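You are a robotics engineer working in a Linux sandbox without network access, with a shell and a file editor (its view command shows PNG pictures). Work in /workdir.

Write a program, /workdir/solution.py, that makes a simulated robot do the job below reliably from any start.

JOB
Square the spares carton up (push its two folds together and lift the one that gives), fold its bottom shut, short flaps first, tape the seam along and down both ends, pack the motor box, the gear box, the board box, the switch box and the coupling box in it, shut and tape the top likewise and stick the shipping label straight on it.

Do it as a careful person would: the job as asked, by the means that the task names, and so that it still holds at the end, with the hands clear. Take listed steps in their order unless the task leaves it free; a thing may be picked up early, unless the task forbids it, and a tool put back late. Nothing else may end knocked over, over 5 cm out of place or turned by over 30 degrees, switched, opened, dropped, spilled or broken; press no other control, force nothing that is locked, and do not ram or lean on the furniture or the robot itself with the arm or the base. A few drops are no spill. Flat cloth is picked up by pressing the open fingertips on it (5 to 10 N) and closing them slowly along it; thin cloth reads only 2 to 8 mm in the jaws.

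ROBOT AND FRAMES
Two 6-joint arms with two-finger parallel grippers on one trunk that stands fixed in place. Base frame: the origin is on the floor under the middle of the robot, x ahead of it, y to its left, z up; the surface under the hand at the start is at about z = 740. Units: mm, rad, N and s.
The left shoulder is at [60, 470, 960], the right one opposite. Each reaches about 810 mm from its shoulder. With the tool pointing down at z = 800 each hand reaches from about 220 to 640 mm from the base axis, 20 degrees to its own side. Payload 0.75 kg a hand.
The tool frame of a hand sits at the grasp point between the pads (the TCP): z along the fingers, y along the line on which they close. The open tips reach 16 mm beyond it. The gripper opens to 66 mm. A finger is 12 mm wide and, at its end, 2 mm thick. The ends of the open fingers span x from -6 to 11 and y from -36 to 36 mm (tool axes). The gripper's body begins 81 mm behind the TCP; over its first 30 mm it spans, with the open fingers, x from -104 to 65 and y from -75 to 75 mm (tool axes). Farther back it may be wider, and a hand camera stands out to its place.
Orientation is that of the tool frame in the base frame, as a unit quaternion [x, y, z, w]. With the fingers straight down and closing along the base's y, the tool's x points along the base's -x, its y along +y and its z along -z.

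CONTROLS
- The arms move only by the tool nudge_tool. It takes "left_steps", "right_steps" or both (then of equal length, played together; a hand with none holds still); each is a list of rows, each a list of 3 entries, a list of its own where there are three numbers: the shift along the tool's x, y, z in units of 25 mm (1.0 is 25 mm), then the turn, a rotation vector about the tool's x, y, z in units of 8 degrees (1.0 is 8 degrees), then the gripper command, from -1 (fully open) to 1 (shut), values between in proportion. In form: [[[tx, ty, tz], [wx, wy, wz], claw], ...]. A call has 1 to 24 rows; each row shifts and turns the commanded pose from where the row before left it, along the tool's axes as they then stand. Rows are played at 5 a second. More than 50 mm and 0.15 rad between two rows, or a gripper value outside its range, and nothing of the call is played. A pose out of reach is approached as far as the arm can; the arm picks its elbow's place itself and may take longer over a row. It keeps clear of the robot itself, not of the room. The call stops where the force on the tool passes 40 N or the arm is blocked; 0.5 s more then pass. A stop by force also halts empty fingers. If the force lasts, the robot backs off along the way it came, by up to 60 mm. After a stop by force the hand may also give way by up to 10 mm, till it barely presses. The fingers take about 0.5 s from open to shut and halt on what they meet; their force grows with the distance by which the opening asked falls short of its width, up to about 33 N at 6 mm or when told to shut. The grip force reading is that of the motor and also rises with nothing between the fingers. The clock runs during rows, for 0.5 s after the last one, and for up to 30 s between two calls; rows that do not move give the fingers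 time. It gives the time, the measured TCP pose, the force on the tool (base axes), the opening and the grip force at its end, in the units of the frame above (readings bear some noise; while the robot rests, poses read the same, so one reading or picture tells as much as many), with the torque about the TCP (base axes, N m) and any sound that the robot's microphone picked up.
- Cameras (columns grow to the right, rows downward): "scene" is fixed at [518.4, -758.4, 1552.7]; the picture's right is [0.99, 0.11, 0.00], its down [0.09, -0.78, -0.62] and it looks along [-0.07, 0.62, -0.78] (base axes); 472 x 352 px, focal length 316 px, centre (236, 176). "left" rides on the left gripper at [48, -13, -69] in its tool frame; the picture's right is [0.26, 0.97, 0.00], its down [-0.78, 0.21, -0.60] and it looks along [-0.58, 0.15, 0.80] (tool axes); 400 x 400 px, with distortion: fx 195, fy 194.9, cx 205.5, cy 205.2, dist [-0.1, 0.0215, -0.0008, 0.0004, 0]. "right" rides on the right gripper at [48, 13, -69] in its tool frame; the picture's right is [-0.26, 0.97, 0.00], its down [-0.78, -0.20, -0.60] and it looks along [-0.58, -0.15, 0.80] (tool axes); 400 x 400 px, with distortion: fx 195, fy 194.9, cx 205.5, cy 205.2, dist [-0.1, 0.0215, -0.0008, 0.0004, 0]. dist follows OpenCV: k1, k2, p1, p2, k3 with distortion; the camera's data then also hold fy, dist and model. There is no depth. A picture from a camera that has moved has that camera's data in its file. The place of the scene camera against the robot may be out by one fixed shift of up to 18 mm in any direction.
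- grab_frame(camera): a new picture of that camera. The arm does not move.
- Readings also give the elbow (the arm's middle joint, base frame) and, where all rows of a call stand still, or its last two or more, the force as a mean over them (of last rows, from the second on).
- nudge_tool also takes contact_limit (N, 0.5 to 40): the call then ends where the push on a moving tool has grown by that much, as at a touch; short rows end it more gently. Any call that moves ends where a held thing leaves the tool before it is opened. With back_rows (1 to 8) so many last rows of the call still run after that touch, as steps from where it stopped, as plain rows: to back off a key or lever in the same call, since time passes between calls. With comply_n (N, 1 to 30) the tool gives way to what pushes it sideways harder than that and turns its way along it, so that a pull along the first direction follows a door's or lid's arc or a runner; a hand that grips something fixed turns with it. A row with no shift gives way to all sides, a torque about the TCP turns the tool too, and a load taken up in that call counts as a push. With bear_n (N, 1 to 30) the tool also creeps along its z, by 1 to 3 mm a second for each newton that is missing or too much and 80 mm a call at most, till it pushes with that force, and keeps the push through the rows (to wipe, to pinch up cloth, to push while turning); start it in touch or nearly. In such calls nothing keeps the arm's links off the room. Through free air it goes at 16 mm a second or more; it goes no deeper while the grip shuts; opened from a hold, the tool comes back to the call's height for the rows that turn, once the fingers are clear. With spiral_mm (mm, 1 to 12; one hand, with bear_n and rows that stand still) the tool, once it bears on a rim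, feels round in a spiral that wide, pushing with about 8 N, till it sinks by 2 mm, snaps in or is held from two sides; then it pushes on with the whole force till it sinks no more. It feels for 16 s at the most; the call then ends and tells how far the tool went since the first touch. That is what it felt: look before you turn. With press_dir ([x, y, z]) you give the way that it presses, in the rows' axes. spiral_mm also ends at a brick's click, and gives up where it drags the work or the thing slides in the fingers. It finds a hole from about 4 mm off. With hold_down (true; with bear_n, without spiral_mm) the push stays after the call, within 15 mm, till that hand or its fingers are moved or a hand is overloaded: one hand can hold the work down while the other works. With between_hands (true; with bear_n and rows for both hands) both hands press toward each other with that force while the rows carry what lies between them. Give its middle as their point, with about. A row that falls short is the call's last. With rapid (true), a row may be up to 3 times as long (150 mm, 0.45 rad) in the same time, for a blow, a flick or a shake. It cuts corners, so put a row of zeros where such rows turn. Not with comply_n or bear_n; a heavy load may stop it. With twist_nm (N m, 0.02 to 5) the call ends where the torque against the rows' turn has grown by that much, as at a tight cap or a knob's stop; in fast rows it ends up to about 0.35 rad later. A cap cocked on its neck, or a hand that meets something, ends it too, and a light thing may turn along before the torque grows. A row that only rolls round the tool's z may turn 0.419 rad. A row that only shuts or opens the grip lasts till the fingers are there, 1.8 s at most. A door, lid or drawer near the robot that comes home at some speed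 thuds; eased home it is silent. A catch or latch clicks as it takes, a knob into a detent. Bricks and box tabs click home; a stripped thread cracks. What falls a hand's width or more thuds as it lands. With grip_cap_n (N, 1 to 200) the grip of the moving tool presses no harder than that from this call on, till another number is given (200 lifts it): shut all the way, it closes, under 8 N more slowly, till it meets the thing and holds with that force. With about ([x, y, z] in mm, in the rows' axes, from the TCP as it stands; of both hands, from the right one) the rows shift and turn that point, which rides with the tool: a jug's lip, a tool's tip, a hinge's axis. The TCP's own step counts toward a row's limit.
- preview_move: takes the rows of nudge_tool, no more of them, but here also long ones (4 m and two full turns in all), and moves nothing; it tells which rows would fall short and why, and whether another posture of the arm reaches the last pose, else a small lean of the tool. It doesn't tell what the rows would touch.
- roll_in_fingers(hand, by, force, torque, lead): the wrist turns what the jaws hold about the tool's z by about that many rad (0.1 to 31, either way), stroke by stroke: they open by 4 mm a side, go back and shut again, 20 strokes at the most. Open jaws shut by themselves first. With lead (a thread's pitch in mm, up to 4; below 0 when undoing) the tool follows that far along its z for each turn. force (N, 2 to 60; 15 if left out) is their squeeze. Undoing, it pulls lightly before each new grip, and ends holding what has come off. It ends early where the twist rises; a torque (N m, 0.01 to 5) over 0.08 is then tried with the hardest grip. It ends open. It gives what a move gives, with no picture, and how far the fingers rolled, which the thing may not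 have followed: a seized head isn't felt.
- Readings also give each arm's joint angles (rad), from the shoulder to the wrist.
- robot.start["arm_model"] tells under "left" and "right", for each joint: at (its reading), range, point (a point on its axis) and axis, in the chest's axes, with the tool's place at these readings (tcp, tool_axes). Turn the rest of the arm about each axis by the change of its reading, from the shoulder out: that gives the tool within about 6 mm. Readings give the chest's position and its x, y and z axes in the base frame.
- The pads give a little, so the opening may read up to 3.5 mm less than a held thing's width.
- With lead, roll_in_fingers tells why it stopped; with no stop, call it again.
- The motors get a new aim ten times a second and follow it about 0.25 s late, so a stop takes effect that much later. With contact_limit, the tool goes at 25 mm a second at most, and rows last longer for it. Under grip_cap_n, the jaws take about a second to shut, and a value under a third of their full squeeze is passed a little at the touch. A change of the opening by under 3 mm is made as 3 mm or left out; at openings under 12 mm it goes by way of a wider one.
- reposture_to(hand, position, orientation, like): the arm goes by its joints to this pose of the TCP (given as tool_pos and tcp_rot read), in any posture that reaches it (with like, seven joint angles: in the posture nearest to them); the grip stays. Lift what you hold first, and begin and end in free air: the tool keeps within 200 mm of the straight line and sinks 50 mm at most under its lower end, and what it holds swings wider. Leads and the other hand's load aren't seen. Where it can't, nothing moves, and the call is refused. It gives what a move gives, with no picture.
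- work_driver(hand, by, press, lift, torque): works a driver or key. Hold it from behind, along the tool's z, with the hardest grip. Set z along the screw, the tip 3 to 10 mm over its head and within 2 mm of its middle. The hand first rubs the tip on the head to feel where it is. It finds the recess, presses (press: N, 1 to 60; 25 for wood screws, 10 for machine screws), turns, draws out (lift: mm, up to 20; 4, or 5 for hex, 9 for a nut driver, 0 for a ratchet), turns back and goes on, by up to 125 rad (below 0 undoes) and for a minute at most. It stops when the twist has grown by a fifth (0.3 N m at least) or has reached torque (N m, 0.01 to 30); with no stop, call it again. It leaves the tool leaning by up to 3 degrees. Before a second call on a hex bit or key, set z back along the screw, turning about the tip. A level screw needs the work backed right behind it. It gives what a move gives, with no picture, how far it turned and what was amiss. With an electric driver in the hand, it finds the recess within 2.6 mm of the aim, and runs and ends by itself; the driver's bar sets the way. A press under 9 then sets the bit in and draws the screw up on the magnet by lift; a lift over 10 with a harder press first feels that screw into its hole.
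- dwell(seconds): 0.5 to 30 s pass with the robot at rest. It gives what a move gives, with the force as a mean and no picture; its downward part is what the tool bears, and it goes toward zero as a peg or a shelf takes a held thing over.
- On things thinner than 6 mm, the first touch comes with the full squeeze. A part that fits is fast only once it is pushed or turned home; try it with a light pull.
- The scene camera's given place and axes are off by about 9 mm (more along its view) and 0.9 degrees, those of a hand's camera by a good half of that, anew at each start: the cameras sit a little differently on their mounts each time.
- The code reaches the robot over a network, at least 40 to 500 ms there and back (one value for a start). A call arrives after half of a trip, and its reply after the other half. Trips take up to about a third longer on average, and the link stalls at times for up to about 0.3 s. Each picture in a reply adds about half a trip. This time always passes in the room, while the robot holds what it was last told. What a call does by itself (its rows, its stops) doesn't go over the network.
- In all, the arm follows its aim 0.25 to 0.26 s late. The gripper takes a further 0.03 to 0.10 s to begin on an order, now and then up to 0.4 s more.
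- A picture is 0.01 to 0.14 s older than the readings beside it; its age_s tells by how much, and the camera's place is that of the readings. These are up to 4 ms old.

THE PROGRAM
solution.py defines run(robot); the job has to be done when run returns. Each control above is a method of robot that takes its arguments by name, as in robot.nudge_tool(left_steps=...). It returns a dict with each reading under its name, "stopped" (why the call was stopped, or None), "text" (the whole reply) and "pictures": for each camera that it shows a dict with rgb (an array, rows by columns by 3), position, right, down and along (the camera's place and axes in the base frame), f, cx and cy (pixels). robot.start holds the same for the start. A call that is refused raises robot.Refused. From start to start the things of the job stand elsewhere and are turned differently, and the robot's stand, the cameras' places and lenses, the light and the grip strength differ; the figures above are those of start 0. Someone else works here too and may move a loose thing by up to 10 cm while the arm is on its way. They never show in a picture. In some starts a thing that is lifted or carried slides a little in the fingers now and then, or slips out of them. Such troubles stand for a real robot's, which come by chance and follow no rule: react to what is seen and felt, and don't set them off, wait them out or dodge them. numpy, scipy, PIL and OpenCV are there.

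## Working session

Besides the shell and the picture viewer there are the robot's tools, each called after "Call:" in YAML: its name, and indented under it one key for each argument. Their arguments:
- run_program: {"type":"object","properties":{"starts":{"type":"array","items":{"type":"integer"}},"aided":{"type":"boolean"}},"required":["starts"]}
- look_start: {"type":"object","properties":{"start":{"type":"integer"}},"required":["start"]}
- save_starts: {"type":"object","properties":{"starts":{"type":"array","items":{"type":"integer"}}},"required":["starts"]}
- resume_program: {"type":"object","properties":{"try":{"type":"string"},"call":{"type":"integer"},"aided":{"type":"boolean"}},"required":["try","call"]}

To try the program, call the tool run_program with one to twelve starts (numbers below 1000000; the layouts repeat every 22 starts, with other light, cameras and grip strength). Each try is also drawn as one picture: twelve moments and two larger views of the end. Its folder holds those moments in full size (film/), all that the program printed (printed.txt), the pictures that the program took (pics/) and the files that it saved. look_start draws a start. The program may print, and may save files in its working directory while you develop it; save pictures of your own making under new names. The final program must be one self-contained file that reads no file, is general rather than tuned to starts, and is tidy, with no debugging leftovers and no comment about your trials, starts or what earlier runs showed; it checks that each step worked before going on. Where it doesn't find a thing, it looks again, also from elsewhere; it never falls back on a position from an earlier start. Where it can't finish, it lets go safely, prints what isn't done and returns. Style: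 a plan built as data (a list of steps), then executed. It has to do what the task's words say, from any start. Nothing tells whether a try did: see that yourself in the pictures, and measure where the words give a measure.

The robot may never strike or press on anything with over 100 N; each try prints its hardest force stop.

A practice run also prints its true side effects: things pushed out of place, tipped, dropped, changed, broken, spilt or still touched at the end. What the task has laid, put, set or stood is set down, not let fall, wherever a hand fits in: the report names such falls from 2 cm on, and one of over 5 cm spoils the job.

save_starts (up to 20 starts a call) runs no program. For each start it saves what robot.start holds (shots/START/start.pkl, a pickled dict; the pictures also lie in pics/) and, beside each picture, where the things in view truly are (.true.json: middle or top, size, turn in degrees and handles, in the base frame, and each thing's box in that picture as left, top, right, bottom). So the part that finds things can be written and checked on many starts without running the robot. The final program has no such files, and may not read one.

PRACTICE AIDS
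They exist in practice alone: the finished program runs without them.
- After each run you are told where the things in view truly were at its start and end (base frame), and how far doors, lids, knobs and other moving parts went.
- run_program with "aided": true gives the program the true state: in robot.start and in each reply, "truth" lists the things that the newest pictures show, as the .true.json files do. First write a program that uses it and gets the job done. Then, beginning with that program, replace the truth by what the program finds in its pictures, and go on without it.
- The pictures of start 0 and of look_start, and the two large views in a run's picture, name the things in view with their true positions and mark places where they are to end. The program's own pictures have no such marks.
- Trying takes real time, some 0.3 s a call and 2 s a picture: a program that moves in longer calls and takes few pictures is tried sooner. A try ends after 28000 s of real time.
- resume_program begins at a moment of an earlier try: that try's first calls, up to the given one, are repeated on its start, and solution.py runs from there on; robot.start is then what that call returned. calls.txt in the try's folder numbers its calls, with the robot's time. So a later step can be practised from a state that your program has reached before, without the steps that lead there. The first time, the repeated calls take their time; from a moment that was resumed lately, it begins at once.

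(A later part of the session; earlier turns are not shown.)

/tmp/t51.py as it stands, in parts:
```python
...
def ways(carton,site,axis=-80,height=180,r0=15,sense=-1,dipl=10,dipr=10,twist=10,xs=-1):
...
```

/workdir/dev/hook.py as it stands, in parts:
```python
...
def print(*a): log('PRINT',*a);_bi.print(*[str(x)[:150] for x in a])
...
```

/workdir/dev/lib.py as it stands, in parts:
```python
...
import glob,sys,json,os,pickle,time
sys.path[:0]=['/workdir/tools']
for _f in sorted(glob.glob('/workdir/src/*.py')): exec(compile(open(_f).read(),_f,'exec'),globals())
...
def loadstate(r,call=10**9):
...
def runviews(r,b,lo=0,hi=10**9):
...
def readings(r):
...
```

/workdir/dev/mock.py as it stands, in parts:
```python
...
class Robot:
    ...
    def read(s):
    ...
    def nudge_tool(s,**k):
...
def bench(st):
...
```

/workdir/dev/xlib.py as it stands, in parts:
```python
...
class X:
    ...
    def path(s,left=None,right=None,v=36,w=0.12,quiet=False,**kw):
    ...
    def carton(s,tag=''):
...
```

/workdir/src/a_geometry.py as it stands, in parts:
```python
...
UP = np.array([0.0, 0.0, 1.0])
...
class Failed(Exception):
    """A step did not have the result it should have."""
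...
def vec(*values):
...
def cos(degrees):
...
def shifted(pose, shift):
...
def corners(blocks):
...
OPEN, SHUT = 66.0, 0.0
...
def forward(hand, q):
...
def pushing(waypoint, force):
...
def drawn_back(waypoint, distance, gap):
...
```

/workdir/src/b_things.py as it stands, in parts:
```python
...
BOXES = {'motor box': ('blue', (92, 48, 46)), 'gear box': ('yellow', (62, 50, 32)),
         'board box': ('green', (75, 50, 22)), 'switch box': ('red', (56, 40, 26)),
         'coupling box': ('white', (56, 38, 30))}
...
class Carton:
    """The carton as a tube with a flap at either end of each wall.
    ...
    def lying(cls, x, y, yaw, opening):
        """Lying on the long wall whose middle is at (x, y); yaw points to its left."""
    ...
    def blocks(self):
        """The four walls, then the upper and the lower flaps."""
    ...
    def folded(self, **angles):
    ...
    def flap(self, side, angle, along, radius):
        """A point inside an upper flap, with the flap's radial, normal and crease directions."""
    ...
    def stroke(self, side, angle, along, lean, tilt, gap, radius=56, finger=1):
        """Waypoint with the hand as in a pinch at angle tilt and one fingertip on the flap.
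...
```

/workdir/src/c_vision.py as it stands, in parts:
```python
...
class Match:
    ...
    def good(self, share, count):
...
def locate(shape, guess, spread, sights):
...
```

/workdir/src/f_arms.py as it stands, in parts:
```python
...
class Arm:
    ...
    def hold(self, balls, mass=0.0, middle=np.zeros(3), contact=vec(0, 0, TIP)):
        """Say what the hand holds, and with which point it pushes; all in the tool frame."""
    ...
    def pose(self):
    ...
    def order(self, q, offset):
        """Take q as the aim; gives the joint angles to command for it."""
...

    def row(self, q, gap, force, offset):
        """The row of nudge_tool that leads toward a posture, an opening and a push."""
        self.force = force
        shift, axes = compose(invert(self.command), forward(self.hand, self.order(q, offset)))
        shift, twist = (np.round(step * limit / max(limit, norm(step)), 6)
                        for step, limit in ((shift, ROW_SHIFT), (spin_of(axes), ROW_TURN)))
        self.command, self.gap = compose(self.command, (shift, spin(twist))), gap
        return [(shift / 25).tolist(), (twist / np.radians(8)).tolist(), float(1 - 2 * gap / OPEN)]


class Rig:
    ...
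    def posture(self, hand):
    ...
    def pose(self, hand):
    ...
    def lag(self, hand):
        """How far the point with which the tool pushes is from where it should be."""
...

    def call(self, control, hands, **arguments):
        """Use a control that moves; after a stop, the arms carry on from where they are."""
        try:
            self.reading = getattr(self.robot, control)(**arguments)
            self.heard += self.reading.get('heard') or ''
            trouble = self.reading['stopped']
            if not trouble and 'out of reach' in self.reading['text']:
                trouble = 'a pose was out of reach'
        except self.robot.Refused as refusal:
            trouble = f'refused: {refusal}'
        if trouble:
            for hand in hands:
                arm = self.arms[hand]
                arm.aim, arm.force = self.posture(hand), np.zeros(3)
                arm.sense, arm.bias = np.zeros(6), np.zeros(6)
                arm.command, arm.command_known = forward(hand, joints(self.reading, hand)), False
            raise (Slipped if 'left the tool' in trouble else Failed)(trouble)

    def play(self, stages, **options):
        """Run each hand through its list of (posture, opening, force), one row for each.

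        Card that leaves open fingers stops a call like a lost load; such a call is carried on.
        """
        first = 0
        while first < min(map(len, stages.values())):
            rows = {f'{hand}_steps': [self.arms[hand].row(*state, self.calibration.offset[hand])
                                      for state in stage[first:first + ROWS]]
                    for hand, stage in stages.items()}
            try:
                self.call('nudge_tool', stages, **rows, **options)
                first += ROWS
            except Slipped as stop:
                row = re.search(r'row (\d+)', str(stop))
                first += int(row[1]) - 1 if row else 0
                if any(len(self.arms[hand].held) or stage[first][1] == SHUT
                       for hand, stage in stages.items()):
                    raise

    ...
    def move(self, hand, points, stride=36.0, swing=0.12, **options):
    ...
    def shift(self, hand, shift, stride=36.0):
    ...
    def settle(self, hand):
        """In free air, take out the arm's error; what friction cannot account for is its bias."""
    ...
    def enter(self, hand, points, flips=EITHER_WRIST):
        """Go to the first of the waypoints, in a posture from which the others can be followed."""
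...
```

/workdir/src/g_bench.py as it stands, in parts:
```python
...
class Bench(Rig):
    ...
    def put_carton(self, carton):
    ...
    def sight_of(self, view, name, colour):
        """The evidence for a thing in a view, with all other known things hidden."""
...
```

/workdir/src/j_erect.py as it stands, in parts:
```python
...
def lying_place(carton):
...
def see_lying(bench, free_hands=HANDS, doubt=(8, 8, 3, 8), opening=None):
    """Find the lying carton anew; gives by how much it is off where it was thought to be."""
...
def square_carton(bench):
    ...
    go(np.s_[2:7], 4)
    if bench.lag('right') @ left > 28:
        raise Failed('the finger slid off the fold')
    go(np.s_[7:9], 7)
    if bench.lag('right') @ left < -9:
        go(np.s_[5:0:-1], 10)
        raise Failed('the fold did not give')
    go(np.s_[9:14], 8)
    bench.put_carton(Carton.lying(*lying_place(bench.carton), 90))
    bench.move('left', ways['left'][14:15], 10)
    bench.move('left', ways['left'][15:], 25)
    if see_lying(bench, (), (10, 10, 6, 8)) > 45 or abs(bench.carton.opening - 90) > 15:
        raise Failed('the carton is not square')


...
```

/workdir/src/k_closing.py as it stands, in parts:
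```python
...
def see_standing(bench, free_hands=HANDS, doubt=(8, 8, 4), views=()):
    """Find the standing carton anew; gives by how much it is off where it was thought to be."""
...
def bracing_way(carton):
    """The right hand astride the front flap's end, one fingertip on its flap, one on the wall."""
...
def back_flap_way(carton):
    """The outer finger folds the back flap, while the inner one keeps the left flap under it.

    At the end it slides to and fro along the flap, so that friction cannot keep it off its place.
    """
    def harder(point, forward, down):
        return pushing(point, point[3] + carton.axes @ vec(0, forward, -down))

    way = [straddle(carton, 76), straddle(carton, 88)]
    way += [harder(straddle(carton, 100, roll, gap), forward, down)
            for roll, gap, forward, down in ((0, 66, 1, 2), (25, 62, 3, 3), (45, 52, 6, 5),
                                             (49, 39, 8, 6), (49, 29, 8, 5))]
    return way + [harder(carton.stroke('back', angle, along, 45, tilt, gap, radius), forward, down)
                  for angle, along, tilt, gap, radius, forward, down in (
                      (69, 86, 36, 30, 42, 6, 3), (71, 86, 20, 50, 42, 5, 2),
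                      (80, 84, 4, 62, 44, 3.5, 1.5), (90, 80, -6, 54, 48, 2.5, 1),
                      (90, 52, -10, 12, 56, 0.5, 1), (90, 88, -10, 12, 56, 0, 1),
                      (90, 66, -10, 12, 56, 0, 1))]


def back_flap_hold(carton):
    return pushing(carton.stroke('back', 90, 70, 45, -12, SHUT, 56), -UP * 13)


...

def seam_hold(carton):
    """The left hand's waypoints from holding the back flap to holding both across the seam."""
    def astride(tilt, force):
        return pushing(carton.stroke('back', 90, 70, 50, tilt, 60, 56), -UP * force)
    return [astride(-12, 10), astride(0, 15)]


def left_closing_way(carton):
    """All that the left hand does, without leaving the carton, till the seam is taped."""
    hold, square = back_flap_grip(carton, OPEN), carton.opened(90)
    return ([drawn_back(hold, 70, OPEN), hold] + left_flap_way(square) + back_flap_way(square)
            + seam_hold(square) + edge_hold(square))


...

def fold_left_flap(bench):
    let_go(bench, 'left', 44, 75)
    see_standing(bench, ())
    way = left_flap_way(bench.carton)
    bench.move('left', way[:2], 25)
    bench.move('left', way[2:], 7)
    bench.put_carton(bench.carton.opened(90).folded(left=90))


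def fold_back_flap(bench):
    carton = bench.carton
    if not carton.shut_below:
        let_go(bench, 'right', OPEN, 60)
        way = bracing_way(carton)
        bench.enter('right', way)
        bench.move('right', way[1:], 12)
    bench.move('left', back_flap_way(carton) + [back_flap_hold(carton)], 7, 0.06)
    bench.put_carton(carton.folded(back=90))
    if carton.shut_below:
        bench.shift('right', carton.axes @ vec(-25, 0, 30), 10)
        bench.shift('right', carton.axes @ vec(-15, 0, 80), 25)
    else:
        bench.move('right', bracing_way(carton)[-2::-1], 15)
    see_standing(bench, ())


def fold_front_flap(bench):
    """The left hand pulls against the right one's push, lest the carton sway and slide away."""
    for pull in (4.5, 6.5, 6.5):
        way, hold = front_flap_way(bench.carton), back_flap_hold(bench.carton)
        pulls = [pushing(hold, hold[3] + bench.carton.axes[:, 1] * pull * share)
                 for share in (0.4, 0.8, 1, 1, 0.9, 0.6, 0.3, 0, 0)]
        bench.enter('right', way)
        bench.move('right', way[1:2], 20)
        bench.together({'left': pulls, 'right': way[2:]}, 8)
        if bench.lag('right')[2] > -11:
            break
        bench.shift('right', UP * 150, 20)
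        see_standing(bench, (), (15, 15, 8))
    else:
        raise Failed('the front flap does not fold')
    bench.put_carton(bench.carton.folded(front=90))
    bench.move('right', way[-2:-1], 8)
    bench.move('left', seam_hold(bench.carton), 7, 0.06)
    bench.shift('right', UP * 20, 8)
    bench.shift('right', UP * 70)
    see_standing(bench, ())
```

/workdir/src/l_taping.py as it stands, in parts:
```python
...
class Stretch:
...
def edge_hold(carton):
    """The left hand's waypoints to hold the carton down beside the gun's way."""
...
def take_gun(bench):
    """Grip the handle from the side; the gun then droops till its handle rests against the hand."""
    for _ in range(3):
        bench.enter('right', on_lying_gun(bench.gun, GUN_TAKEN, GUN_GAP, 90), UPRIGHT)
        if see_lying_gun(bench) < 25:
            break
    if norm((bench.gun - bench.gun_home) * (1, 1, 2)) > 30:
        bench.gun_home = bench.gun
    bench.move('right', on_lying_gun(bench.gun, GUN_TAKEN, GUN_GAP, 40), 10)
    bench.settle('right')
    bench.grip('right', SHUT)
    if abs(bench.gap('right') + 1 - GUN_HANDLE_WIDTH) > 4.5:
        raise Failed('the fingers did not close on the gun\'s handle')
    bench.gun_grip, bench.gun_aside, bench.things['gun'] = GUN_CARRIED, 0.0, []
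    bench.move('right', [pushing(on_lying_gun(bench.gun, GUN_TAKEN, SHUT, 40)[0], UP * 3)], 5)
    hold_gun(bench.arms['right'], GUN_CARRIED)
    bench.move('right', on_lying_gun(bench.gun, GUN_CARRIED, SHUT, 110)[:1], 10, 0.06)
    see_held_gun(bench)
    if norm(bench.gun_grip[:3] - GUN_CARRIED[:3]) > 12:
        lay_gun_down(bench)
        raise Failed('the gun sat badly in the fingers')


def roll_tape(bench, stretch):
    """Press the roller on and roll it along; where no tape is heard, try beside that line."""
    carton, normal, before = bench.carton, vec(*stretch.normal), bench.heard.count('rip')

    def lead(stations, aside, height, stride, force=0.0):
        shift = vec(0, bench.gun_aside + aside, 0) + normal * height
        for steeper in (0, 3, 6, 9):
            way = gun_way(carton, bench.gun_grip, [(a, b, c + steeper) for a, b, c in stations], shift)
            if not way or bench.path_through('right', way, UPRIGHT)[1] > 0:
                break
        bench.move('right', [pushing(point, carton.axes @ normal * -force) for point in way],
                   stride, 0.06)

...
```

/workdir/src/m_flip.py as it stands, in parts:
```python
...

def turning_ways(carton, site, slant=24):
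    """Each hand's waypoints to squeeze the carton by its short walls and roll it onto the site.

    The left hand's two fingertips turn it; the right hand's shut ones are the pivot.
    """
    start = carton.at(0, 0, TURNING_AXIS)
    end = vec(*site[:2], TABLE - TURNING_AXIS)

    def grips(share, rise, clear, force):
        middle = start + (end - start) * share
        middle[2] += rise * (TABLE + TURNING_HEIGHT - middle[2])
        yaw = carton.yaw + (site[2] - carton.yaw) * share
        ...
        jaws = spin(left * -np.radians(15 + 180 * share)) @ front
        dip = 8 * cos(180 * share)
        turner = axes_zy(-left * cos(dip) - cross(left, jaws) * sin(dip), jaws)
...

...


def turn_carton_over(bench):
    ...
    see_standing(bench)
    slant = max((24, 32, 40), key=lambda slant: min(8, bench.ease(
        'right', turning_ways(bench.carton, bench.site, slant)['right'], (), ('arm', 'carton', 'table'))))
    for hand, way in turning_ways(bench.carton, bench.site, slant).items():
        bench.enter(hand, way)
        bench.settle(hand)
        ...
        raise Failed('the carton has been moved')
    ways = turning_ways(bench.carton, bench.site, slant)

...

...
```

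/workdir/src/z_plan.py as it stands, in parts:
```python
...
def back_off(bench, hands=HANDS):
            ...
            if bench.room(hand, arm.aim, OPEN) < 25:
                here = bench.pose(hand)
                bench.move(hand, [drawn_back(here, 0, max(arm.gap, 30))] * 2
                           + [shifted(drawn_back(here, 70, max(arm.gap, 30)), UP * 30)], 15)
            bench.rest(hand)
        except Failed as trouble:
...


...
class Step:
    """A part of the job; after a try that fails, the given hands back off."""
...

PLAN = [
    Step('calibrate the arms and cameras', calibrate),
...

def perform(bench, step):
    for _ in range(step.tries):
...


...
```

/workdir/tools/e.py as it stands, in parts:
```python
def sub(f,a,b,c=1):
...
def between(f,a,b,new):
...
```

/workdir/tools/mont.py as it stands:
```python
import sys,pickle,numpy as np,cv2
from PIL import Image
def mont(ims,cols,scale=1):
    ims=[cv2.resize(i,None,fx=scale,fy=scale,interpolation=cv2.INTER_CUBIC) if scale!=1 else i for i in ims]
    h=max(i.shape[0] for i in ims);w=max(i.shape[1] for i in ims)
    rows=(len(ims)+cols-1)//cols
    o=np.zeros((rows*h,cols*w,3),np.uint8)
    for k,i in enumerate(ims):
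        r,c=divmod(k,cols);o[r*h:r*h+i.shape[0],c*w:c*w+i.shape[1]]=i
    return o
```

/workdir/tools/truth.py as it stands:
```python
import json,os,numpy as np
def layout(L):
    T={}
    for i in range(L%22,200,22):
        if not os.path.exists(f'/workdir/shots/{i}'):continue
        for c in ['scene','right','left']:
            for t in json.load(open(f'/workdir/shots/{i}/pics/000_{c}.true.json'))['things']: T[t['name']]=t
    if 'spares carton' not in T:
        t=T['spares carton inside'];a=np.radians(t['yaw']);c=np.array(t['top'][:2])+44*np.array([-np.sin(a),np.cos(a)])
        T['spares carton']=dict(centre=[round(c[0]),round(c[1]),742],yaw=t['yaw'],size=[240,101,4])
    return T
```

```bash
cd /workdir; cat tools/e.py; grep -rhoE "hand out of reach[^\\\\]{0,160}" runs/0[0-9][0-9]*/calls.txt runs/*/printed.txt 2>/dev/null | sed 's/[0-9.]\+/N/g' | sort | uniq -c | sort -rn | head; cat > /tmp/ed.py <<'E'
import sys;sys.path.insert(0,'/workdir/tools')
from e import *
sub('f_','''    def row(self, q, gap, force, offset):''','''    def halt(self, q, offset):
        """Take up the command that a stop leaves behind, which is to rest in posture q."""
        self.aim, self.force = q, np.zeros(3)
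        self.sense, self.bias = np.zeros((2, 6))
        self.command, self.command_known = forward(self.hand, self.order(q, offset)), False

    def row(self, q, gap, force, offset):''')
between('f_','    def call(self, control','    def play(self','''    def call(self, control, hands, **arguments):
        """Use a control that moves. A stop slackens both arms; the idle one takes up its work again."""
        try:
            self.reading = getattr(self.robot, control)(**arguments)
        except self.robot.Refused as refusal:
            for hand in hands:
                self.arms[hand].halt(self.posture(hand), self.calibration.offset[hand])
            raise Failed(f'refused: {refusal}') from refusal
        self.heard += self.reading.get('heard') or ''
        stop, text = self.reading['stopped'], self.reading['text']
        if stop:
            for hand, arm in self.arms.items():
                state = arm.aim, arm.gap, arm.force, self.calibration.offset[hand]
                arm.halt(self.posture(hand), state[-1])
                if hand not in hands:
                    self.robot.nudge_tool(**{f'{hand}_steps': [arm.row(*state), arm.row(*state)]})
            raise (Slipped if 'left the tool' in stop else Failed)(stop)
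        shortfalls = re.findall(r'short by ([\\d.]+) mm and ([\\d.]+) rad', text) or [(np.inf, 0)]
        if 'out of reach' in text and (np.array(shortfalls, float) > (8, 0.08)).any():
            raise Failed('a pose was out of reach')

''')
sub('j_','''    bench.put_carton(Carton.lying(*lying_place(bench.carton), 90))
    bench.move('left', ways['left'][14:15], 10)
    bench.move('left', ways['left'][15:], 25)
    if see_lying(bench, (), (10, 10, 6, 8)) > 45 or abs(bench.carton.opening - 90) > 15:''','''    bench.put_carton(Carton.lying(*lying_place(bench.carton), 95))
    bench.move('left', ways['left'][14:15], 10)
    bench.move('left', ways['left'][15:], 25)
    if see_lying(bench, (), (10, 10, 6, 2)) > 45 or abs(bench.carton.opening - 95) > 10:''')
sub('k_','''(90, 52, -10, 12, 56, 0.5, 1), (90, 88, -10, 12, 56, 0, 1),
                      (90, 66, -10, 12, 56, 0, 1))]''','''(90, 52, -10, 12, 48, 0, 1), (90, 88, -10, 12, 48, 0, 1),
                      (90, 66, -10, 12, 50, 0, 1))]''')
sub('k_',"carton.stroke('back', 90, 70, 45, -12, SHUT, 56), -UP * 13)","carton.stroke('back', 90, 70, 45, -12, SHUT, 51), -UP * 13)")
between('k_','def seam_hold','def left_closing_way','''def seam_hold(carton, tilt=0, force=15):
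    """The left hand's waypoint with a fingertip on either long flap."""
    return pushing(carton.stroke('back', 90, 70, 50, tilt, 60, 56), -UP * force)


''')
sub('k_',"+ seam_hold(square) + edge_hold(square))","+ [seam_hold(square, -12), seam_hold(square)] + edge_hold(square))")
sub('k_','''def fold_left_flap(bench):''','''def retreat(bench, hand):
    """Let go of the card and draw the hand back from where it really is."""
    here, gap = bench.pose(hand), max(bench.arms[hand].gap, 30) * (bench.gap(hand) > 1)
    bench.move(hand, [drawn_back(here, 0, gap)] * 2 + [shifted(drawn_back(here, 70, gap), UP * 30)], 15)


def keep_down(bench, hold, *sides):
    """Feel that the left hand bears on these flaps; if they got away, press them down anew."""
    for _ in range(3):
        if abs(bench.lag('left')[2]) < 8:
            return
        retreat(bench, 'left')
        bench.put_carton(bench.carton.folded(**dict.fromkeys(sides, 55)))
        see_standing(bench, (), (15, 15, 8))
        bench.put_carton(bench.carton.folded(**dict.fromkeys(sides, 90)))
        bench.move('left', [shifted(hold(bench.carton)[:3], UP * 80)], 20)
        bench.move('left', [hold(bench.carton)], 6)
    raise Failed('the flaps do not stay shut')


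def fold_left_flap(bench):''')
sub('k_','''        bench.move('right', bracing_way(carton)[-2::-1], 15)
    see_standing(bench, ())''','''        bench.move('right', bracing_way(carton)[-2::-1], 15)
    keep_down(bench, back_flap_hold, 'back')
    see_standing(bench, ())''')
sub('k_','''        if bench.lag('right')[2] > -11:
            break
        bench.shift('right', UP * 150, 20)
        see_standing(bench, (), (15, 15, 8))''','''        if abs(bench.lag('right')[2]) < 11:
            break
        bench.shift('right', UP * 150, 20)
        keep_down(bench, back_flap_hold, 'back')
        see_standing(bench, (), (15, 15, 8))''')
sub('k_','''    bench.move('left', seam_hold(bench.carton), 7, 0.06)
    bench.shift('right', UP * 20, 8)
    bench.shift('right', UP * 70)
''','''    if abs(bench.lag('left')[2]) < 8:
        bench.move('left', [seam_hold(bench.carton, -12, 10), seam_hold(bench.carton)], 7, 0.06)
    bench.shift('right', UP * 20, 8)
    bench.shift('right', UP * 70)
    keep_down(bench, seam_hold, 'back', 'front')
''')
sub('l_','''        bench.settle('right')
        for _ in range(4):
            lead(first, aside, height, 4, stretch.force)
            error = bench.lag('right') @ carton.axes @ normal
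            if abs(error) < stretch.leeway:
                break''','''        bench.settle('right')
        unloaded = bench.gap('right')
        for _ in range(4):
            lead(first, aside, height, 4, stretch.force)
            error = bench.lag('right') @ carton.axes @ normal
            pried = bench.gap('right') > unloaded + 0.35
            if abs(error) < stretch.leeway or (error < 0 and pried):
                break''')
sub('l_','''    """Press the roller on and roll it along; where no tape is heard, try beside that line."""''','''    """Press the roller on and roll it along; where no tape is heard, try beside that line.

    A roller that seems too deep is on the card all the same if the gun pries the fingers apart.
    """''')
sub('m_','def turning_ways(carton, site, slant=24):','def turning_ways(carton, site, slant=24, first_dip=8):')
sub('m_','dip = 8 * cos(180 * share)','dip = (first_dip + (8 - first_dip) * share) * cos(180 * share)')
between('m_','    slant = max((24','        bench.enter(hand, way)','''
    def ease(hand, **style):
        way = turning_ways(bench.carton, bench.site, **style)[hand]
        return min(8, bench.ease(hand, way, (), ('arm', 'carton', 'table')))

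    style = (max((24, 32, 40), key=lambda slant: ease('right', slant=slant)),
             max((8, 14, 20), key=lambda dip: ease('left', first_dip=dip)))
    for hand, way in turning_ways(bench.carton, bench.site, *style).items():
''')
sub('m_','ways = turning_ways(bench.carton, bench.site, slant)','ways = turning_ways(bench.carton, bench.site, *style)')
sub('z_','''                here = bench.pose(hand)
                bench.move(hand, [drawn_back(here, 0, max(arm.gap, 30))] * 2
                           + [shifted(drawn_back(here, 70, max(arm.gap, 30)), UP * 30)], 15)
''','''                retreat(bench, hand)
''')
between('z_','PLAN = [','def perform','''def shutting(face):
    """The steps that fold the flaps of the upturned face shut, short ones first, and tape them."""
    return [
        Step(f'fold the {face} shut', fold_right_flap),
        Step(f'fold the {face} shut', fold_left_flap, tries=1),
        Step(f'fold the {face} shut', fold_back_flap, tries=1),
        Step(f'fold the {face} shut', fold_front_flap, tries=1),
        Step('take the tape gun', take_gun, hands=('right',)),
        Step(f'tape the {face}', tape_far_end, tries=1),
        Step(f'tape the {face}', tape_seam, tries=1),
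        Step(f'tape the {face}', tape_near_end, tries=1),
        Step('put the tape gun back', return_gun),
        Step(f'check the tape on the {face}', mend_tape),
    ]


PLAN = [
    Step('calibrate the arms and cameras', calibrate),
    Step('find the things on the table', survey),
    Step('clear the boxes off the work place', park_boxes, tries=12),
    Step('choose a site for the open tube', choose_site, (False,), tries=1),
    Step('square the carton and stand it up', erect_carton, tries=6),
    Step('spread the long flaps', flare_long_flaps),
    *shutting('bottom'),
    Step('choose a site for packing', choose_site, (True,), tries=1),
    Step('turn the carton over', turn_carton_over),
    Step('spread the long flaps', flare_long_flaps),
    *[Step(f'pack the {name}', pack_box, (name,), tries=6) for name in BOXES],
    *shutting('top'),
    Step('lay the label on', lay_label),
    Step('press the label down', press_label, tries=2),
]


''')
E
python /tmp/ed.py; grep -n "seam_hold" src/*.py; cat src/m_flip.py | sed -n 30,50p; cat dev/mock.py | head -70
```

```text
def sub(f,a,b,c=1):
    f=f if '/' in f else [x for x in __import__('glob').glob('/workdir/src/*.py') if x.split('/')[-1].startswith(f)][0]
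    s=open(f).read();assert a in s,(f,a);open(f,'w').write(s.replace(a,b) if c==0 else s.replace(a,b,c))
def between(f,a,b,new):
    f=f if '/' in f else [x for x in __import__('glob').glob('/workdir/src/*.py') if x.split('/')[-1].startswith(f)][0]
    s=open(f).read();i=s.index(a);j=s.index(b,i) if b else len(s);open(f,'w').write(s[:i]+new+s[j:])
      1 hand out of reach, approached as far as the arm can: row N (row N: joint N at its end (N is at the shoulder); short by N mm and N rad)
src/k_closing.py:128:def seam_hold(carton, tilt=0, force=15):
src/k_closing.py:137:            + [seam_hold(square, -12), seam_hold(square)] + edge_hold(square))
src/k_closing.py:265:        bench.move('left', [seam_hold(bench.carton, -12, 10), seam_hold(bench.carton)], 7, 0.06)
src/k_closing.py:268:    keep_down(bench, seam_hold, 'back', 'front')
    stages += [grips(share, 1, 0, SQUEEZE) for share in np.linspace(0, 1, 13)]
    stages += [grips(1, -0.04, 0, SQUEEZE), grips(1, 0, 5, 0), grips(1, 0, 30, 0)]
    return dict(zip(HANDS, map(list, zip(*stages))))


def turn_carton_over(bench):
    for hand in HANDS:
        bench.rest(hand)
    see_standing(bench)

    def ease(hand, **style):
        way = turning_ways(bench.carton, bench.site, **style)[hand]
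        return min(8, bench.ease(hand, way, (), ('arm', 'carton', 'table')))

    style = (max((24, 32, 40), key=lambda slant: ease('right', slant=slant)),
             max((8, 14, 20), key=lambda dip: ease('left', first_dip=dip)))
    for hand, way in turning_ways(bench.carton, bench.site, *style).items():
        bench.enter(hand, way)
        bench.settle(hand)
    if see_standing(bench, ()) > 20:
        raise Failed('the carton has been moved')
"kinematic dry run: the robot goes where it is told, vision returns the guess"
import sys;sys.path.insert(0,'/workdir/dev')
import lib
from lib import *
from truth import layout
ALL=pickle.load(open('/tmp/all.pkl','rb'))
class Refused(Exception): pass
class Robot:
    Refused=Refused
    def __init__(s,st): s.start=pickle.load(open(f'/workdir/shots/{st}/start.pkl','rb'));s.t=0;s.n=0;s.rep=0
    def read(s):
        r=dict(s.start,time=s.t,stopped=None,text='',heard='rip rip');s.n+=1
        for h,a in s.b.arms.items():
            r[f'{h}_joint angles']=np.insert((a.aim-s.b.calibration.offset[h])*MIRROR[h],2,0).tolist();r[f'{h}_finger_gap']=max(a.gap,s.width.get(h,3))
        return r
    width={}
    def nudge_tool(s,**k):
        n=max(len(v) for kk,v in k.items() if kk.endswith('steps'));s.t+=n*.2+.8
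        for h,a in s.b.arms.items():
            if f'{h}_steps' in k:
                assert 1<=len(k[f'{h}_steps'])<=24
                d=norm(a.command[0]-a.pose[0])
                if d>55: print('   command',round(d),'off',h)
        return s.read()
    def reposture_to(s,**k): s.t+=2.2;s.rep+=1;return s.read()
    def grab_frame(s,**k): s.t+=.3;return s.read()
def see(s,make,guess,spread,*a,**k): s.put_carton(make(vec(*guess)));s.robot.t+=.5;return vec(*guess)
Bench.see_carton=see
Bench.see_box=lambda s,*a:True
Rig.look=lambda s,*c:None
_take=take_box
def take_box(b,h,n,c): b.robot.width={h:c.width-1};_take(b,h,n,c)
lib.take_box=take_box
_carry=carry_box
def carry_box(b,*a): _carry(b,*a);b.robot.width={}
lib.carry_box=carry_box
def _lg(b): b.robot.width={'right':21};return 0
lib.see_lying_gun=_lg;lib.see_held_gun=lambda b:hold_gun(b.arms['right'],b.gun_grip)
_ret=return_gun
def return_gun(b): _ret(b);b.robot.width={}
for _s in PLAN:
    if _s.action is _ret: _s.action=return_gun
lib.bare_stretches=lambda b:[b.peek(b.carton.at(s*120,0,0),130,h,unit(s*b.carton.axes[:,0]+unit((SHOULDER[h]-b.carton.at(s*120,0,0))*(1,1,0))),200) or print('peek',h,(b.arms[h].pose[0]-b.carton.at(s*120,0,0))@b.carton.axes) or b.rest(h) for h,s in zip(HANDS,(1,-1))] and []
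lib.see_fed_label=lib.see_laid_label=lambda b:None
def bench(st):
    r=Robot(st);b=r.b=Bench(r);b.__dict__.update(copy.deepcopy(ALL[st]));b.things.pop('unseen',None)
    c=layout(st)['spares carton'];b.put_carton(Carton.lying(*c['centre'][:2],c['yaw']+180,2));b.gun_home=b.gun
    for h in HANDS: b.rest(h)
    return b
if os.path.exists('/workdir/dev/mock2.py'): exec(open('/workdir/dev/mock2.py').read())
if __name__=='__main__':
  for st in map(int,sys.argv[1:]) if sys.argv[1:] else ALL:
    b=bench(st);out=[]
    for step in PLAN[2:]:
        t,c=b.robot.t,time.time()
        try: step.action(b,*step.arguments)
        except Failed as e:
            import traceback;out.append(f'FAILED {step.purpose}: {e} '+' '.join(f'{f.name}:{f.lineno}' for f in traceback.extract_tb(e.__traceback__)[1:]));break
        out.append('%s %.0f/%.0f'%(step.action.__name__[:5],b.robot.t-t,time.time()-c))
    print(st,*out,'| total %.0f calls %d rep %d'%(b.robot.t,b.robot.n,b.robot.rep))
```

```bash
cd /workdir; cat > /tmp/ed.py <<'E'
import sys;sys.path.insert(0,'/workdir/tools')
from e import *
sub('k_',"        if abs(bench.lag('right')[2]) < 11:","        if abs(bench.lag('right')[2]) < 11 and abs(bench.lag('left')[2]) < 8:")
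sub('k_','''    if abs(bench.lag('left')[2]) < 8:
        bench.move('left', [seam_hold''','''    bench.move('left', [seam_hold''')
E
python /tmp/ed.py; cat > /tmp/t1.py <<'E'
exec(open('/workdir/dev/lib.py').read())
b=loadstate('108_start33',361)
for d in (8,14,20): print(d,b.ease('left',turning_ways(b.carton,b.site,24,d)['left'],(),('arm','carton','table')))
R=readings('108_start28')
b=loadstate('108_start28',190)
for n,g in ((207,(474.3,-227.9,112.7)),(221,(459.5,-196.3,112))):
    rd={}
    for k in sorted(R):
        if k<=n: rd={**rd,**R[k]}
    v=runviews('108_start28',b,n,n)[0]
    v=v if isinstance(v,View) else v[-1]
    for o,s in((90,8),(95,2)):
        m=locate(lambda v:corners(Carton.lying(*v).blocks()),vec(*g,o),vec(10,10,6,s),[b.sight_of(v,'carton','brown')]);print(n,o,m.values,m.good(.7,45),m.good(.6,45))
E
python /tmp/t1.py; grep -h "fold_front_flap:2246" runs/108*/log.txt | sed 's/est([^)]*)//g' | cut -c1-130; (python dev/mock.py 0 5 | cut -c1-400) & (python dev/mock.py 12 | cut -c1-400); wait
```

```text
8 1.7356887359216522
14 4.423582663267844
20 11.633841311338642
207 90 [ 474.4 -227.3  112.9   77.9] True True
207 95 [ 473.9 -228.2  113.1   95.1] True True
221 90 [ 458.3 -191.   112.6   75.7] True True
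221 95 [ 458.5 -191.6  112.5   95.8] True True
#272 t474 fold_front_flap:2246 | l lag(-9,-3,-2) r1 g0.0 F(0,0,-13)  rd17 | r lag(10,-5,2) r2 g0.0 F(0,0,-11)  rd21
#305 STOP ['fold_front_flap:2246'] stopped in row 13 (left hand): the arm was blocked; the commanded pose is now th [-3.   4.6 -0.
#290 t477 fold_front_flap:2246 | l lag(-8,1,-2) r2 g0.0 F(0,0,-13)  rd13 | r lag(2,-5,3) r0 g0.0 F(0,0,-11)  rd14
#598 t968 fold_front_flap:2246 | l lag(2,5,0) r1 g0.0 F(0,0,-13)  rd15 | r lag(2,-1,1) r0 g0.0 F(0,0,-11)  rd16
#312 t609 fold_front_flap:2246 | l lag(-17,5,-38) r5 g0.0 F(-1,-1,-13)  rd8 | r lag(-4,0,-9) r1 g0.0 F(0,0,-4)  rd3
#313 t611 fold_front_flap:2246 | l lag(-14,8,-39) r5 g0.0 F(0,0,-13)  rd10 | r lag(-2,1,-2) r1 g0.0 F(0,0,-11)  rd17
#316 t628 fold_front_flap:2246 | l lag(-6,-1,-2) r1 g0.0 F(0,0,-13)  rd16 | r lag(10,-9,0) r2 g0.0 F(0,0,-11)  rd18
#613 t1196 fold_front_flap:2246 | l lag(-6,-1,0) r1 g0.0 F(0,0,-13)  rd19 | r lag(2,-2,2) r0 g0.0 F(0,0,-11)  rd19
#296 t536 fold_front_flap:2246 | l lag(-10,-3,-1) r1 g0.0 F(0,0,-13)  rd15 | r lag(7,-4,0) r1 g0.0 F(0,0,-11)  rd19
#594 t1041 fold_front_flap:2246 | l lag(0,4,1) r1 g0.0 F(0,0,-13)  rd10 | r lag(9,16,38) r5 g0.0 F(0,0,-11)  rd38
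#261 t497 fold_front_flap:2246 | l lag(-1,0,-1) r1 g0.0 F(0,0,-13)  rd14 | r lag(-5,-7,1) r1 g0.0 F(0,0,-11)  rd7
#262 t498 fold_front_flap:2246 | l lag(-8,1,0) r1 g0.0 F(0,0,-13)  rd12 | r lag(0,-6,1) r0 g0.0 F(0,0,-11)  rd14
#569 t1048 fold_front_flap:2246 | l lag(-3,2,0) r1 g0.0 F(0,0,-13)  rd15 | r lag(-2,-2,0) r1 g0.0 F(0,0,-11)  rd13
#245 t446 fold_front_flap:2246 | l lag(-8,1,-1) r1 g0.0 F(0,0,-13)  rd17 | r lag(5,-4,0) r1 g0.0 F(0,0,-11)  rd18
#546 t943 fold_front_flap:2246 | l lag(-2,3,1) r1 g0.0 F(0,0,-13)  rd19 | r lag(1,0,1) r1 g0.0 F(0,0,-11)  rd18
#298 t598 fold_front_flap:2246 | l lag(-8,-2,-2) r1 g0.0 F(0,0,-13)  rd14 | r lag(8,-4,0) r1 g0.0 F(0,0,-11)  rd19
#593 t1151 fold_front_flap:2246 | l lag(1,5,-1) r1 g0.0 F(0,0,-13)  rd18 | r lag(4,-2,1) r0 g0.0 F(0,0,-11)  rd18
#325 t579 fold_front_flap:2246 | l lag(-8,-3,-1) r1 g0.0 F(0,0,-13)  rd12 | r lag(5,-1,1) r1 g0.0 F(0,0,-11)  rd19
#620 t1090 fold_front_flap:2246 | l lag(-10,-3,0) r1 g0.0 F(0,0,-13)  rd17 | r lag(4,3,1) r1 g0.0 F(0,0,-11)  rd26
#268 t460 fold_front_flap:2246 | l lag(-3,1,0) r1 g0.0 F(0,0,-13)  rd15 | r lag(4,-3,2) r1 g0.0 F(0,0,-11)  rd19
#568 t948 fold_front_flap:2246 | l lag(-3,1,1) r1 g0.0 F(0,0,-13)  rd20 | r lag(0,0,1) r1 g0.0 F(0,0,-11)  rd18
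peek left [121.7 -10.2  95.7]
peek right [-85.1  92.3  91.2]
   command 57 off left
peek left [122.2  -4.2  95.6]
peek right [-88.3  90.1  90.4]
12 park_ 161/2 choos 0/11 erect 74/24 flare 21/0 fold_ 44/0 fold_ 9/0 fold_ 24/0 fold_ 16/0 take_ 13/0 tape_ 18/0 tape_ 42/0 tape_ 19/0 retur 23/0 mend_ 18/0 choos 0/6 turn_ 50/0 flare 23/0 pack_ 35/0 pack_ 32/0 pack_ 30/0 pack_ 33/0 pack_ 31/0 fold_ 32/0 fold_ 9/0 fold_ 18/0 fold_ 17/0 take_ 12/0 tape_ 17/0 tape_ 42/0 tape_ 19/0 retur 23/0 mend_ 17/0 lay_l 54/1 press 50/0 | total 1036 calls 411 r
peek left [121.6 -11.7  95.7]
peek right [-83.2  94.3  90.9]
peek left [122.1  -5.2  95.7]
peek right [-86.8  91.9  90.1]
0 park_ 193/2 choos 0/10 erect 66/2 flare 21/0 fold_ 45/0 fold_ 9/0 fold_ 25/0 fold_ 16/0 take_ 13/0 tape_ 18/0 tape_ 42/0 tape_ 19/0 retur 23/0 mend_ 18/0 choos 0/10 turn_ 50/0 flare 23/0 pack_ 32/0 pack_ 32/0 pack_ 30/0 pack_ 30/0 pack_ 29/0 fold_ 31/0 fold_ 9/0 fold_ 18/0 fold_ 17/0 take_ 13/0 tape_ 18/0 tape_ 42/0 tape_ 19/0 retur 23/0 mend_ 17/0 lay_l 53/1 press 49/0 | total 1052 calls 421 re
peek left [121.7 -11.   95.7]
peek right [-83.9  93.7  91. ]
peek left [122.1  -5.5  95.7]
peek right [-86.8  91.9  90.1]
5 park_ 192/1 choos 0/13 erect 66/1 flare 21/0 fold_ 44/0 fold_ 9/0 fold_ 24/0 fold_ 16/0 take_ 13/0 tape_ 18/0 tape_ 42/0 tape_ 19/0 retur 23/0 mend_ 18/0 choos 0/10 turn_ 51/0 flare 23/0 pack_ 32/0 pack_ 29/0 pack_ 31/0 pack_ 32/0 pack_ 29/0 fold_ 32/0 fold_ 9/0 fold_ 18/0 fold_ 17/0 take_ 13/0 tape_ 18/0 tape_ 42/0 tape_ 19/0 retur 23/0 mend_ 17/0 lay_l 47/0 press 49/0 | total 1045 calls 416 re
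```

```bash
cd /workdir; python dev/mk.py dev/x13.py
```

```text
3145 lines
```

Call:
run_program:
  starts: [25,28,31,33,26,30,32,34,38,40,41,44]
  aided: true

```text
start 25: the program ran to its end; ended at 1551 s after 747 calls; force stops 0; side effects: none; picture: runs/109_start25/film.png
truly, at the start (base frame, mm): spares carton middle [459.0, -259.0, 742.0], turned -96.0 degrees; motor box middle [378.0, -41.0, 763.0], turned -119.0 degrees; spares carton inside top [414.0, -255.0, 828.0], turned -96.0 degrees; gear box middle [375.0, 94.0, 756.0], turned 6.0 degrees; board box middle [620.0, -60.0, 751.0], turned -107.0 degrees; switch box middle [518.0, 181.0, 753.0], turned 150.0 degrees; coupling box middle [470.0, 93.0, 755.0], turned -40.0 degrees; shipping label middle [636.0, 69.0, 815.0], turned -91.0 degrees; spares carton back wall middle [441.0, -428.0, 752.0], turned to 178.0 degrees (shut 90.0, open 0.0); spares carton back top flap middle [534.0, -438.0, 752.0], turned to 0.0 degrees (shut 90.0, open 0.0); spares carton back bottom flap middle [348.0, -419.0, 752.0], turned to 0.0 degrees (shut 90.0, open 0.0); spares carton left wall middle [462.0, -225.0, 749.0], turned to 2.0 degrees (shut 90.0, open 0.0); spares carton front top flap middle [552.0, -269.0, 742.0], turned to 0.0 degrees (shut 90.0, open 0.0); spares carton left top flap middle [552.0, -234.0, 749.0], turned to 0.0 degrees (shut 90.0, open 0.0); spares carton front bottom flap middle [365.0, -250.0, 742.0], turned to 0.0 degrees (shut 90.0, open 0.0); spares carton left bottom flap middle [373.0, -215.0, 749.0], turned to 0.0 degrees (shut 90.0, open 0.0)
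truly, at the end (base frame, mm): spares carton middle [517.0, -161.0, 792.0], turned -57.0 degrees; shipping label middle [461.0, -147.0, 845.0], turned -146.0 degrees; spares carton right top flap middle [488.0, -278.0, 839.0], turned to 90.0 degrees (shut 90.0, open 0.0); spares carton back top flap middle [411.0, -237.0, 843.0], turned to 89.7 degrees (shut 90.0, open 0.0); spares carton back wall middle [374.0, -261.0, 792.0], turned to 91.8 degrees (shut 90.0, open 0.0); spares carton right wall middle [512.0, -313.0, 792.0], turned to 88.2 degrees (shut 90.0, open 0.0); spares carton front top flap middle [481.0, -185.0, 843.0], turned to 90.3 degrees (shut 90.0, open 0.0); spares carton left top flap middle [403.0, -145.0, 839.0], turned to 90.0 degrees (shut 90.0, open 0.0); red tape gun middle [471.0, -643.0, 769.0], turned 13.0 degrees
truly, parts that move: spares carton back wall turns from 90 (shut) to 0 (open) degrees: 178 at the start, 48.2 to 178 on the way, 91.8 at the end; spares carton back top flap turns from 90 (shut) to 0 (open) degrees: 0 at the start, -7.7 to 90.3 on the way, 89.7 at the end; spares carton back bottom flap turns from 90 (shut) to 0 (open) degrees: 0 at the start, -14 to 90.7 on the way, 90 at the end; spares carton left wall turns from 90 (shut) to 0 (open) degrees: 2 at the start, 2 to 131.8 on the way, 88.2 at the end; spares carton front top flap turns from 90 (shut) to 0 (open) degrees: 0 at the start, -8.2 to 90.3 on the way, 90.3 at the end; spares carton left top flap turns from 90 (shut) to 0 (open) degrees: 0 at the start, -1.2 to 95.6 on the way, 90 at the end; spares carton front bottom flap turns from 90 (shut) to 0 (open) degrees: 0 at the start, -7.8 to 90.3 on the way, 90 at the end; spares carton left bottom flap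 turns from 90 (shut) to 0 (open) degrees: 0 at the start, -5.6 to 97.6 on the way, 89.7 at the end
trouble in "clear the boxes off the work place": the board box has been moved
trouble in "pack the switch box": the fingers did not get round the switch box
the right hand could not back off: the right arm cannot follow its way
done

start 28: the program ran to its end; ended at 1318 s after 712 calls; force stops 0; side effects: none; picture: runs/109_start28/film.png
truly, at the start (base frame, mm): spares carton middle [367.0, -274.0, 742.0], turned -68.0 degrees; motor box middle [464.0, 137.0, 763.0], turned 17.0 degrees; spares carton inside top [325.0, -290.0, 828.0], turned -68.0 degrees; gear box middle [361.0, 129.0, 756.0], turned 3.0 degrees; board box middle [460.0, -44.0, 751.0], turned 165.0 degrees; switch box middle [473.0, 48.0, 753.0], turned 29.0 degrees; coupling box middle [667.0, -140.0, 755.0], turned -179.0 degrees; shipping label middle [585.0, 58.0, 815.0], turned -76.0 degrees; spares carton front bottom flap middle [280.0, -309.0, 742.0], turned to 0.0 degrees (shut 90.0, open 0.0); spares carton left bottom flap middle [270.0, -275.0, 749.0], turned to 0.0 degrees (shut 90.0, open 0.0); spares carton left wall middle [353.0, -241.0, 749.0], turned to 2.0 degrees (shut 90.0, open 0.0); spares carton back bottom flap middle [343.0, -466.0, 752.0], turned to 0.0 degrees (shut 90.0, open 0.0); spares carton back wall middle [430.0, -431.0, 752.0], turned to 178.0 degrees (shut 90.0, open 0.0); spares carton front top flap middle [454.0, -238.0, 742.0], turned to 0.0 degrees (shut 90.0, open 0.0); spares carton left top flap middle [437.0, -207.0, 749.0], turned to 0.0 degrees (shut 90.0, open 0.0); spares carton back top flap middle [517.0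, -396.0, 752.0], turned to 0.0 degrees (shut 90.0, open 0.0)
truly, at the end (base frame, mm): spares carton middle [528.0, -164.0, 792.0], turned -55.0 degrees; shipping label middle [422.0, -244.0, 845.0], turned -143.0 degrees; red tape gun middle [447.0, -719.0, 769.0], turned 12.0 degrees
truly, parts that move: spares carton front bottom flap turns from 90 (shut) to 0 (open) degrees: 0 at the start, -7.2 to 90.3 on the way, 90 at the end; spares carton left bottom flap turns from 90 (shut) to 0 (open) degrees: 0 at the start, -0.8 to 104.6 on the way, 89.7 at the end; spares carton left wall turns from 90 (shut) to 0 (open) degrees: 2 at the start, 2 to 129.6 on the way, 87.7 at the end; spares carton back bottom flap turns from 90 (shut) to 0 (open) degrees: 0 at the start, -8.4 to 90.3 on the way, 90 at the end; spares carton back wall turns from 90 (shut) to 0 (open) degrees: 178 at the start, 50.4 to 178 on the way, 92.3 at the end; spares carton front top flap turns from 90 (shut) to 0 (open) degrees: 0 at the start, -7.5 to 90.3 on the way, 90 at the end; spares carton left top flap turns from 90 (shut) to 0 (open) degrees: 0 at the start, -0.6 to 95.7 on the way, 89.9 at the end; spares carton back top flap turns from 90 (shut) to 0 (open) degrees: 0 at the start, -7 to 90.3 on the way, 90.2 at the end
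trouble in "take the tape gun": stopped in row 7 (right hand): the held thing left the tool; the commanded pose is now the measured one
trouble in "pack the motor box": the motor box has been moved
done

start 31: the program ran to its end; ended at 568 s after 324 calls; force stops 0; side effects: none; picture: runs/109_start31/film.png
truly, at the start (base frame, mm): spares carton middle [455.0, -124.0, 742.0], turned -100.0 degrees; motor box middle [369.0, 158.0, 763.0], turned -108.0 degrees; spares carton inside top [411.0, -116.0, 828.0], turned -100.0 degrees; gear box middle [421.0, 263.0, 756.0], turned -109.0 degrees; board box middle [497.0, 68.0, 751.0], turned 72.0 degrees; switch box middle [581.0, 239.0, 753.0], turned -16.0 degrees; coupling box middle [586.0, 47.0, 755.0], turned -153.0 degrees; shipping label middle [704.0, 175.0, 815.0], turned -102.0 degrees; spares carton left bottom flap middle [372.0, -73.0, 749.0], turned to 0.0 degrees (shut 90.0, open 0.0); spares carton front bottom flap middle [362.0, -107.0, 742.0], turned to 0.0 degrees (shut 90.0, open 0.0); spares carton left wall middle [461.0, -89.0, 749.0], turned to 2.0 degrees (shut 90.0, open 0.0); spares carton back bottom flap middle [333.0, -274.0, 752.0], turned to 0.0 degrees (shut 90.0, open 0.0); spares carton back wall middle [425.0, -291.0, 752.0], turned to 178.0 degrees (shut 90.0, open 0.0); spares carton right bottom flap middle [330.0, -310.0, 745.0], turned to -0.0 degrees (shut 90.0, open 0.0); spares carton left top flap middle [550.0, -105.0, 749.0], turned to 0.0 degrees (shut 90.0, open 0.0); spares carton front top flap middle [547.0, -140.0, 742.0], turned to 0.0 degrees (shut 90.0, open 0.0)
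truly, at the end (base frame, mm): spares carton middle [352.0, -222.0, 876.0], turned -53.0 degrees; motor box middle [374.0, -761.0, 763.0], turned 47.0 degrees; gear box middle [461.0, -638.0, 756.0], turned 157.0 degrees; switch box middle [493.0, -743.0, 753.0], turned -32.0 degrees; coupling box middle [565.0, -604.0, 755.0], turned -106.0 degrees; shipping label middle [704.0, 175.0, 815.0], turned -102.0 degrees
truly, parts that move: spares carton left bottom flap turns from 90 (shut) to 0 (open) degrees: 0 at the start, -4.7 to 95.3 on the way, 88.2 at the end; spares carton front bottom flap turns from 90 (shut) to 0 (open) degrees: 0 at the start, -7.7 to 90.3 on the way, 52.7 at the end; spares carton left wall turns from 90 (shut) to 0 (open) degrees: 2 at the start, 2 to 130.9 on the way, 89 at the end; spares carton back bottom flap turns from 90 (shut) to 0 (open) degrees: 0 at the start, -8.3 to 90.3 on the way, 53 at the end; spares carton back wall turns from 90 (shut) to 0 (open) degrees: 178 at the start, 49.1 to 178 on the way, 91 at the end; spares carton right bottom flap turns from 90 (shut) to 0 (open) degrees: -0 at the start, -2.1 to 114.3 on the way, 88.2 at the end; spares carton left top flap turns from 90 (shut) to 0 (open) degrees: 0 at the start, -0.8 to 0 on the way, -0.7 at the end; spares carton front top flap turns from 90 (shut) to 0 (open) degrees: 0 at the start, -2.3 to 1.8 on the way, 0.9 at the end
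trouble in "tape the bottom": out of the right arm's reach
not done: tape the bottom; put the tape gun back; check the tape on the bottom; choose a site for packing; turn the carton over; spread the long flaps; pack the

start 33: the program ran to its end; ended at 1071 s after 576 calls; force stops 1, the hardest at 40 N; side effects: none; picture: runs/109_start33/film.png
truly, at the start (base frame, mm): spares carton middle [445.0, -220.0, 742.0], turned -108.0 degrees; motor box middle [314.0, 25.0, 763.0], turned -97.0 degrees; spares carton inside top [403.0, -206.0, 828.0], turned -108.0 degrees; gear box middle [526.0, 237.0, 756.0], turned -41.0 degrees; board box middle [392.0, 4.0, 751.0], turned 88.0 degrees; switch box middle [401.0, 190.0, 753.0], turned 117.0 degrees; coupling box middle [587.0, -53.0, 755.0], turned -171.0 degrees; shipping label middle [632.0, 85.0, 815.0], turned -98.0 degrees; spares carton left bottom flap middle [370.0, -159.0, 749.0], turned to 0.0 degrees (shut 90.0, open 0.0); spares carton front bottom flap middle [356.0, -191.0, 742.0], turned to 0.0 degrees (shut 90.0, open 0.0); spares carton left wall middle [456.0, -186.0, 749.0], turned to 2.0 degrees (shut 90.0, open 0.0); spares carton back bottom flap middle [305.0, -353.0, 752.0], turned to 0.0 degrees (shut 90.0, open 0.0); spares carton back wall middle [394.0, -382.0, 752.0], turned to 178.0 degrees (shut 90.0, open 0.0); spares carton left top flap middle [542.0, -213.0, 749.0], turned to 0.0 degrees (shut 90.0, open 0.0); spares carton front top flap middle [535.0, -248.0, 742.0], turned to 0.0 degrees (shut 90.0, open 0.0); label feeder middle [658.0, 81.0, 777.0], turned -98.0 degrees
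truly, at the end (base frame, mm): spares carton middle [513.0, -161.0, 792.0], turned -57.0 degrees; gear box middle [417.0, -171.0, 809.0], turned 123.0 degrees; board box middle [467.0, -252.0, 758.0], turned -57.0 degrees; switch box middle [471.0, -254.0, 782.0], turned 123.0 degrees; shipping label middle [632.0, 85.0, 815.0], turned -98.0 degrees; red tape gun middle [464.0, -648.0, 769.0], turned 11.0 degrees
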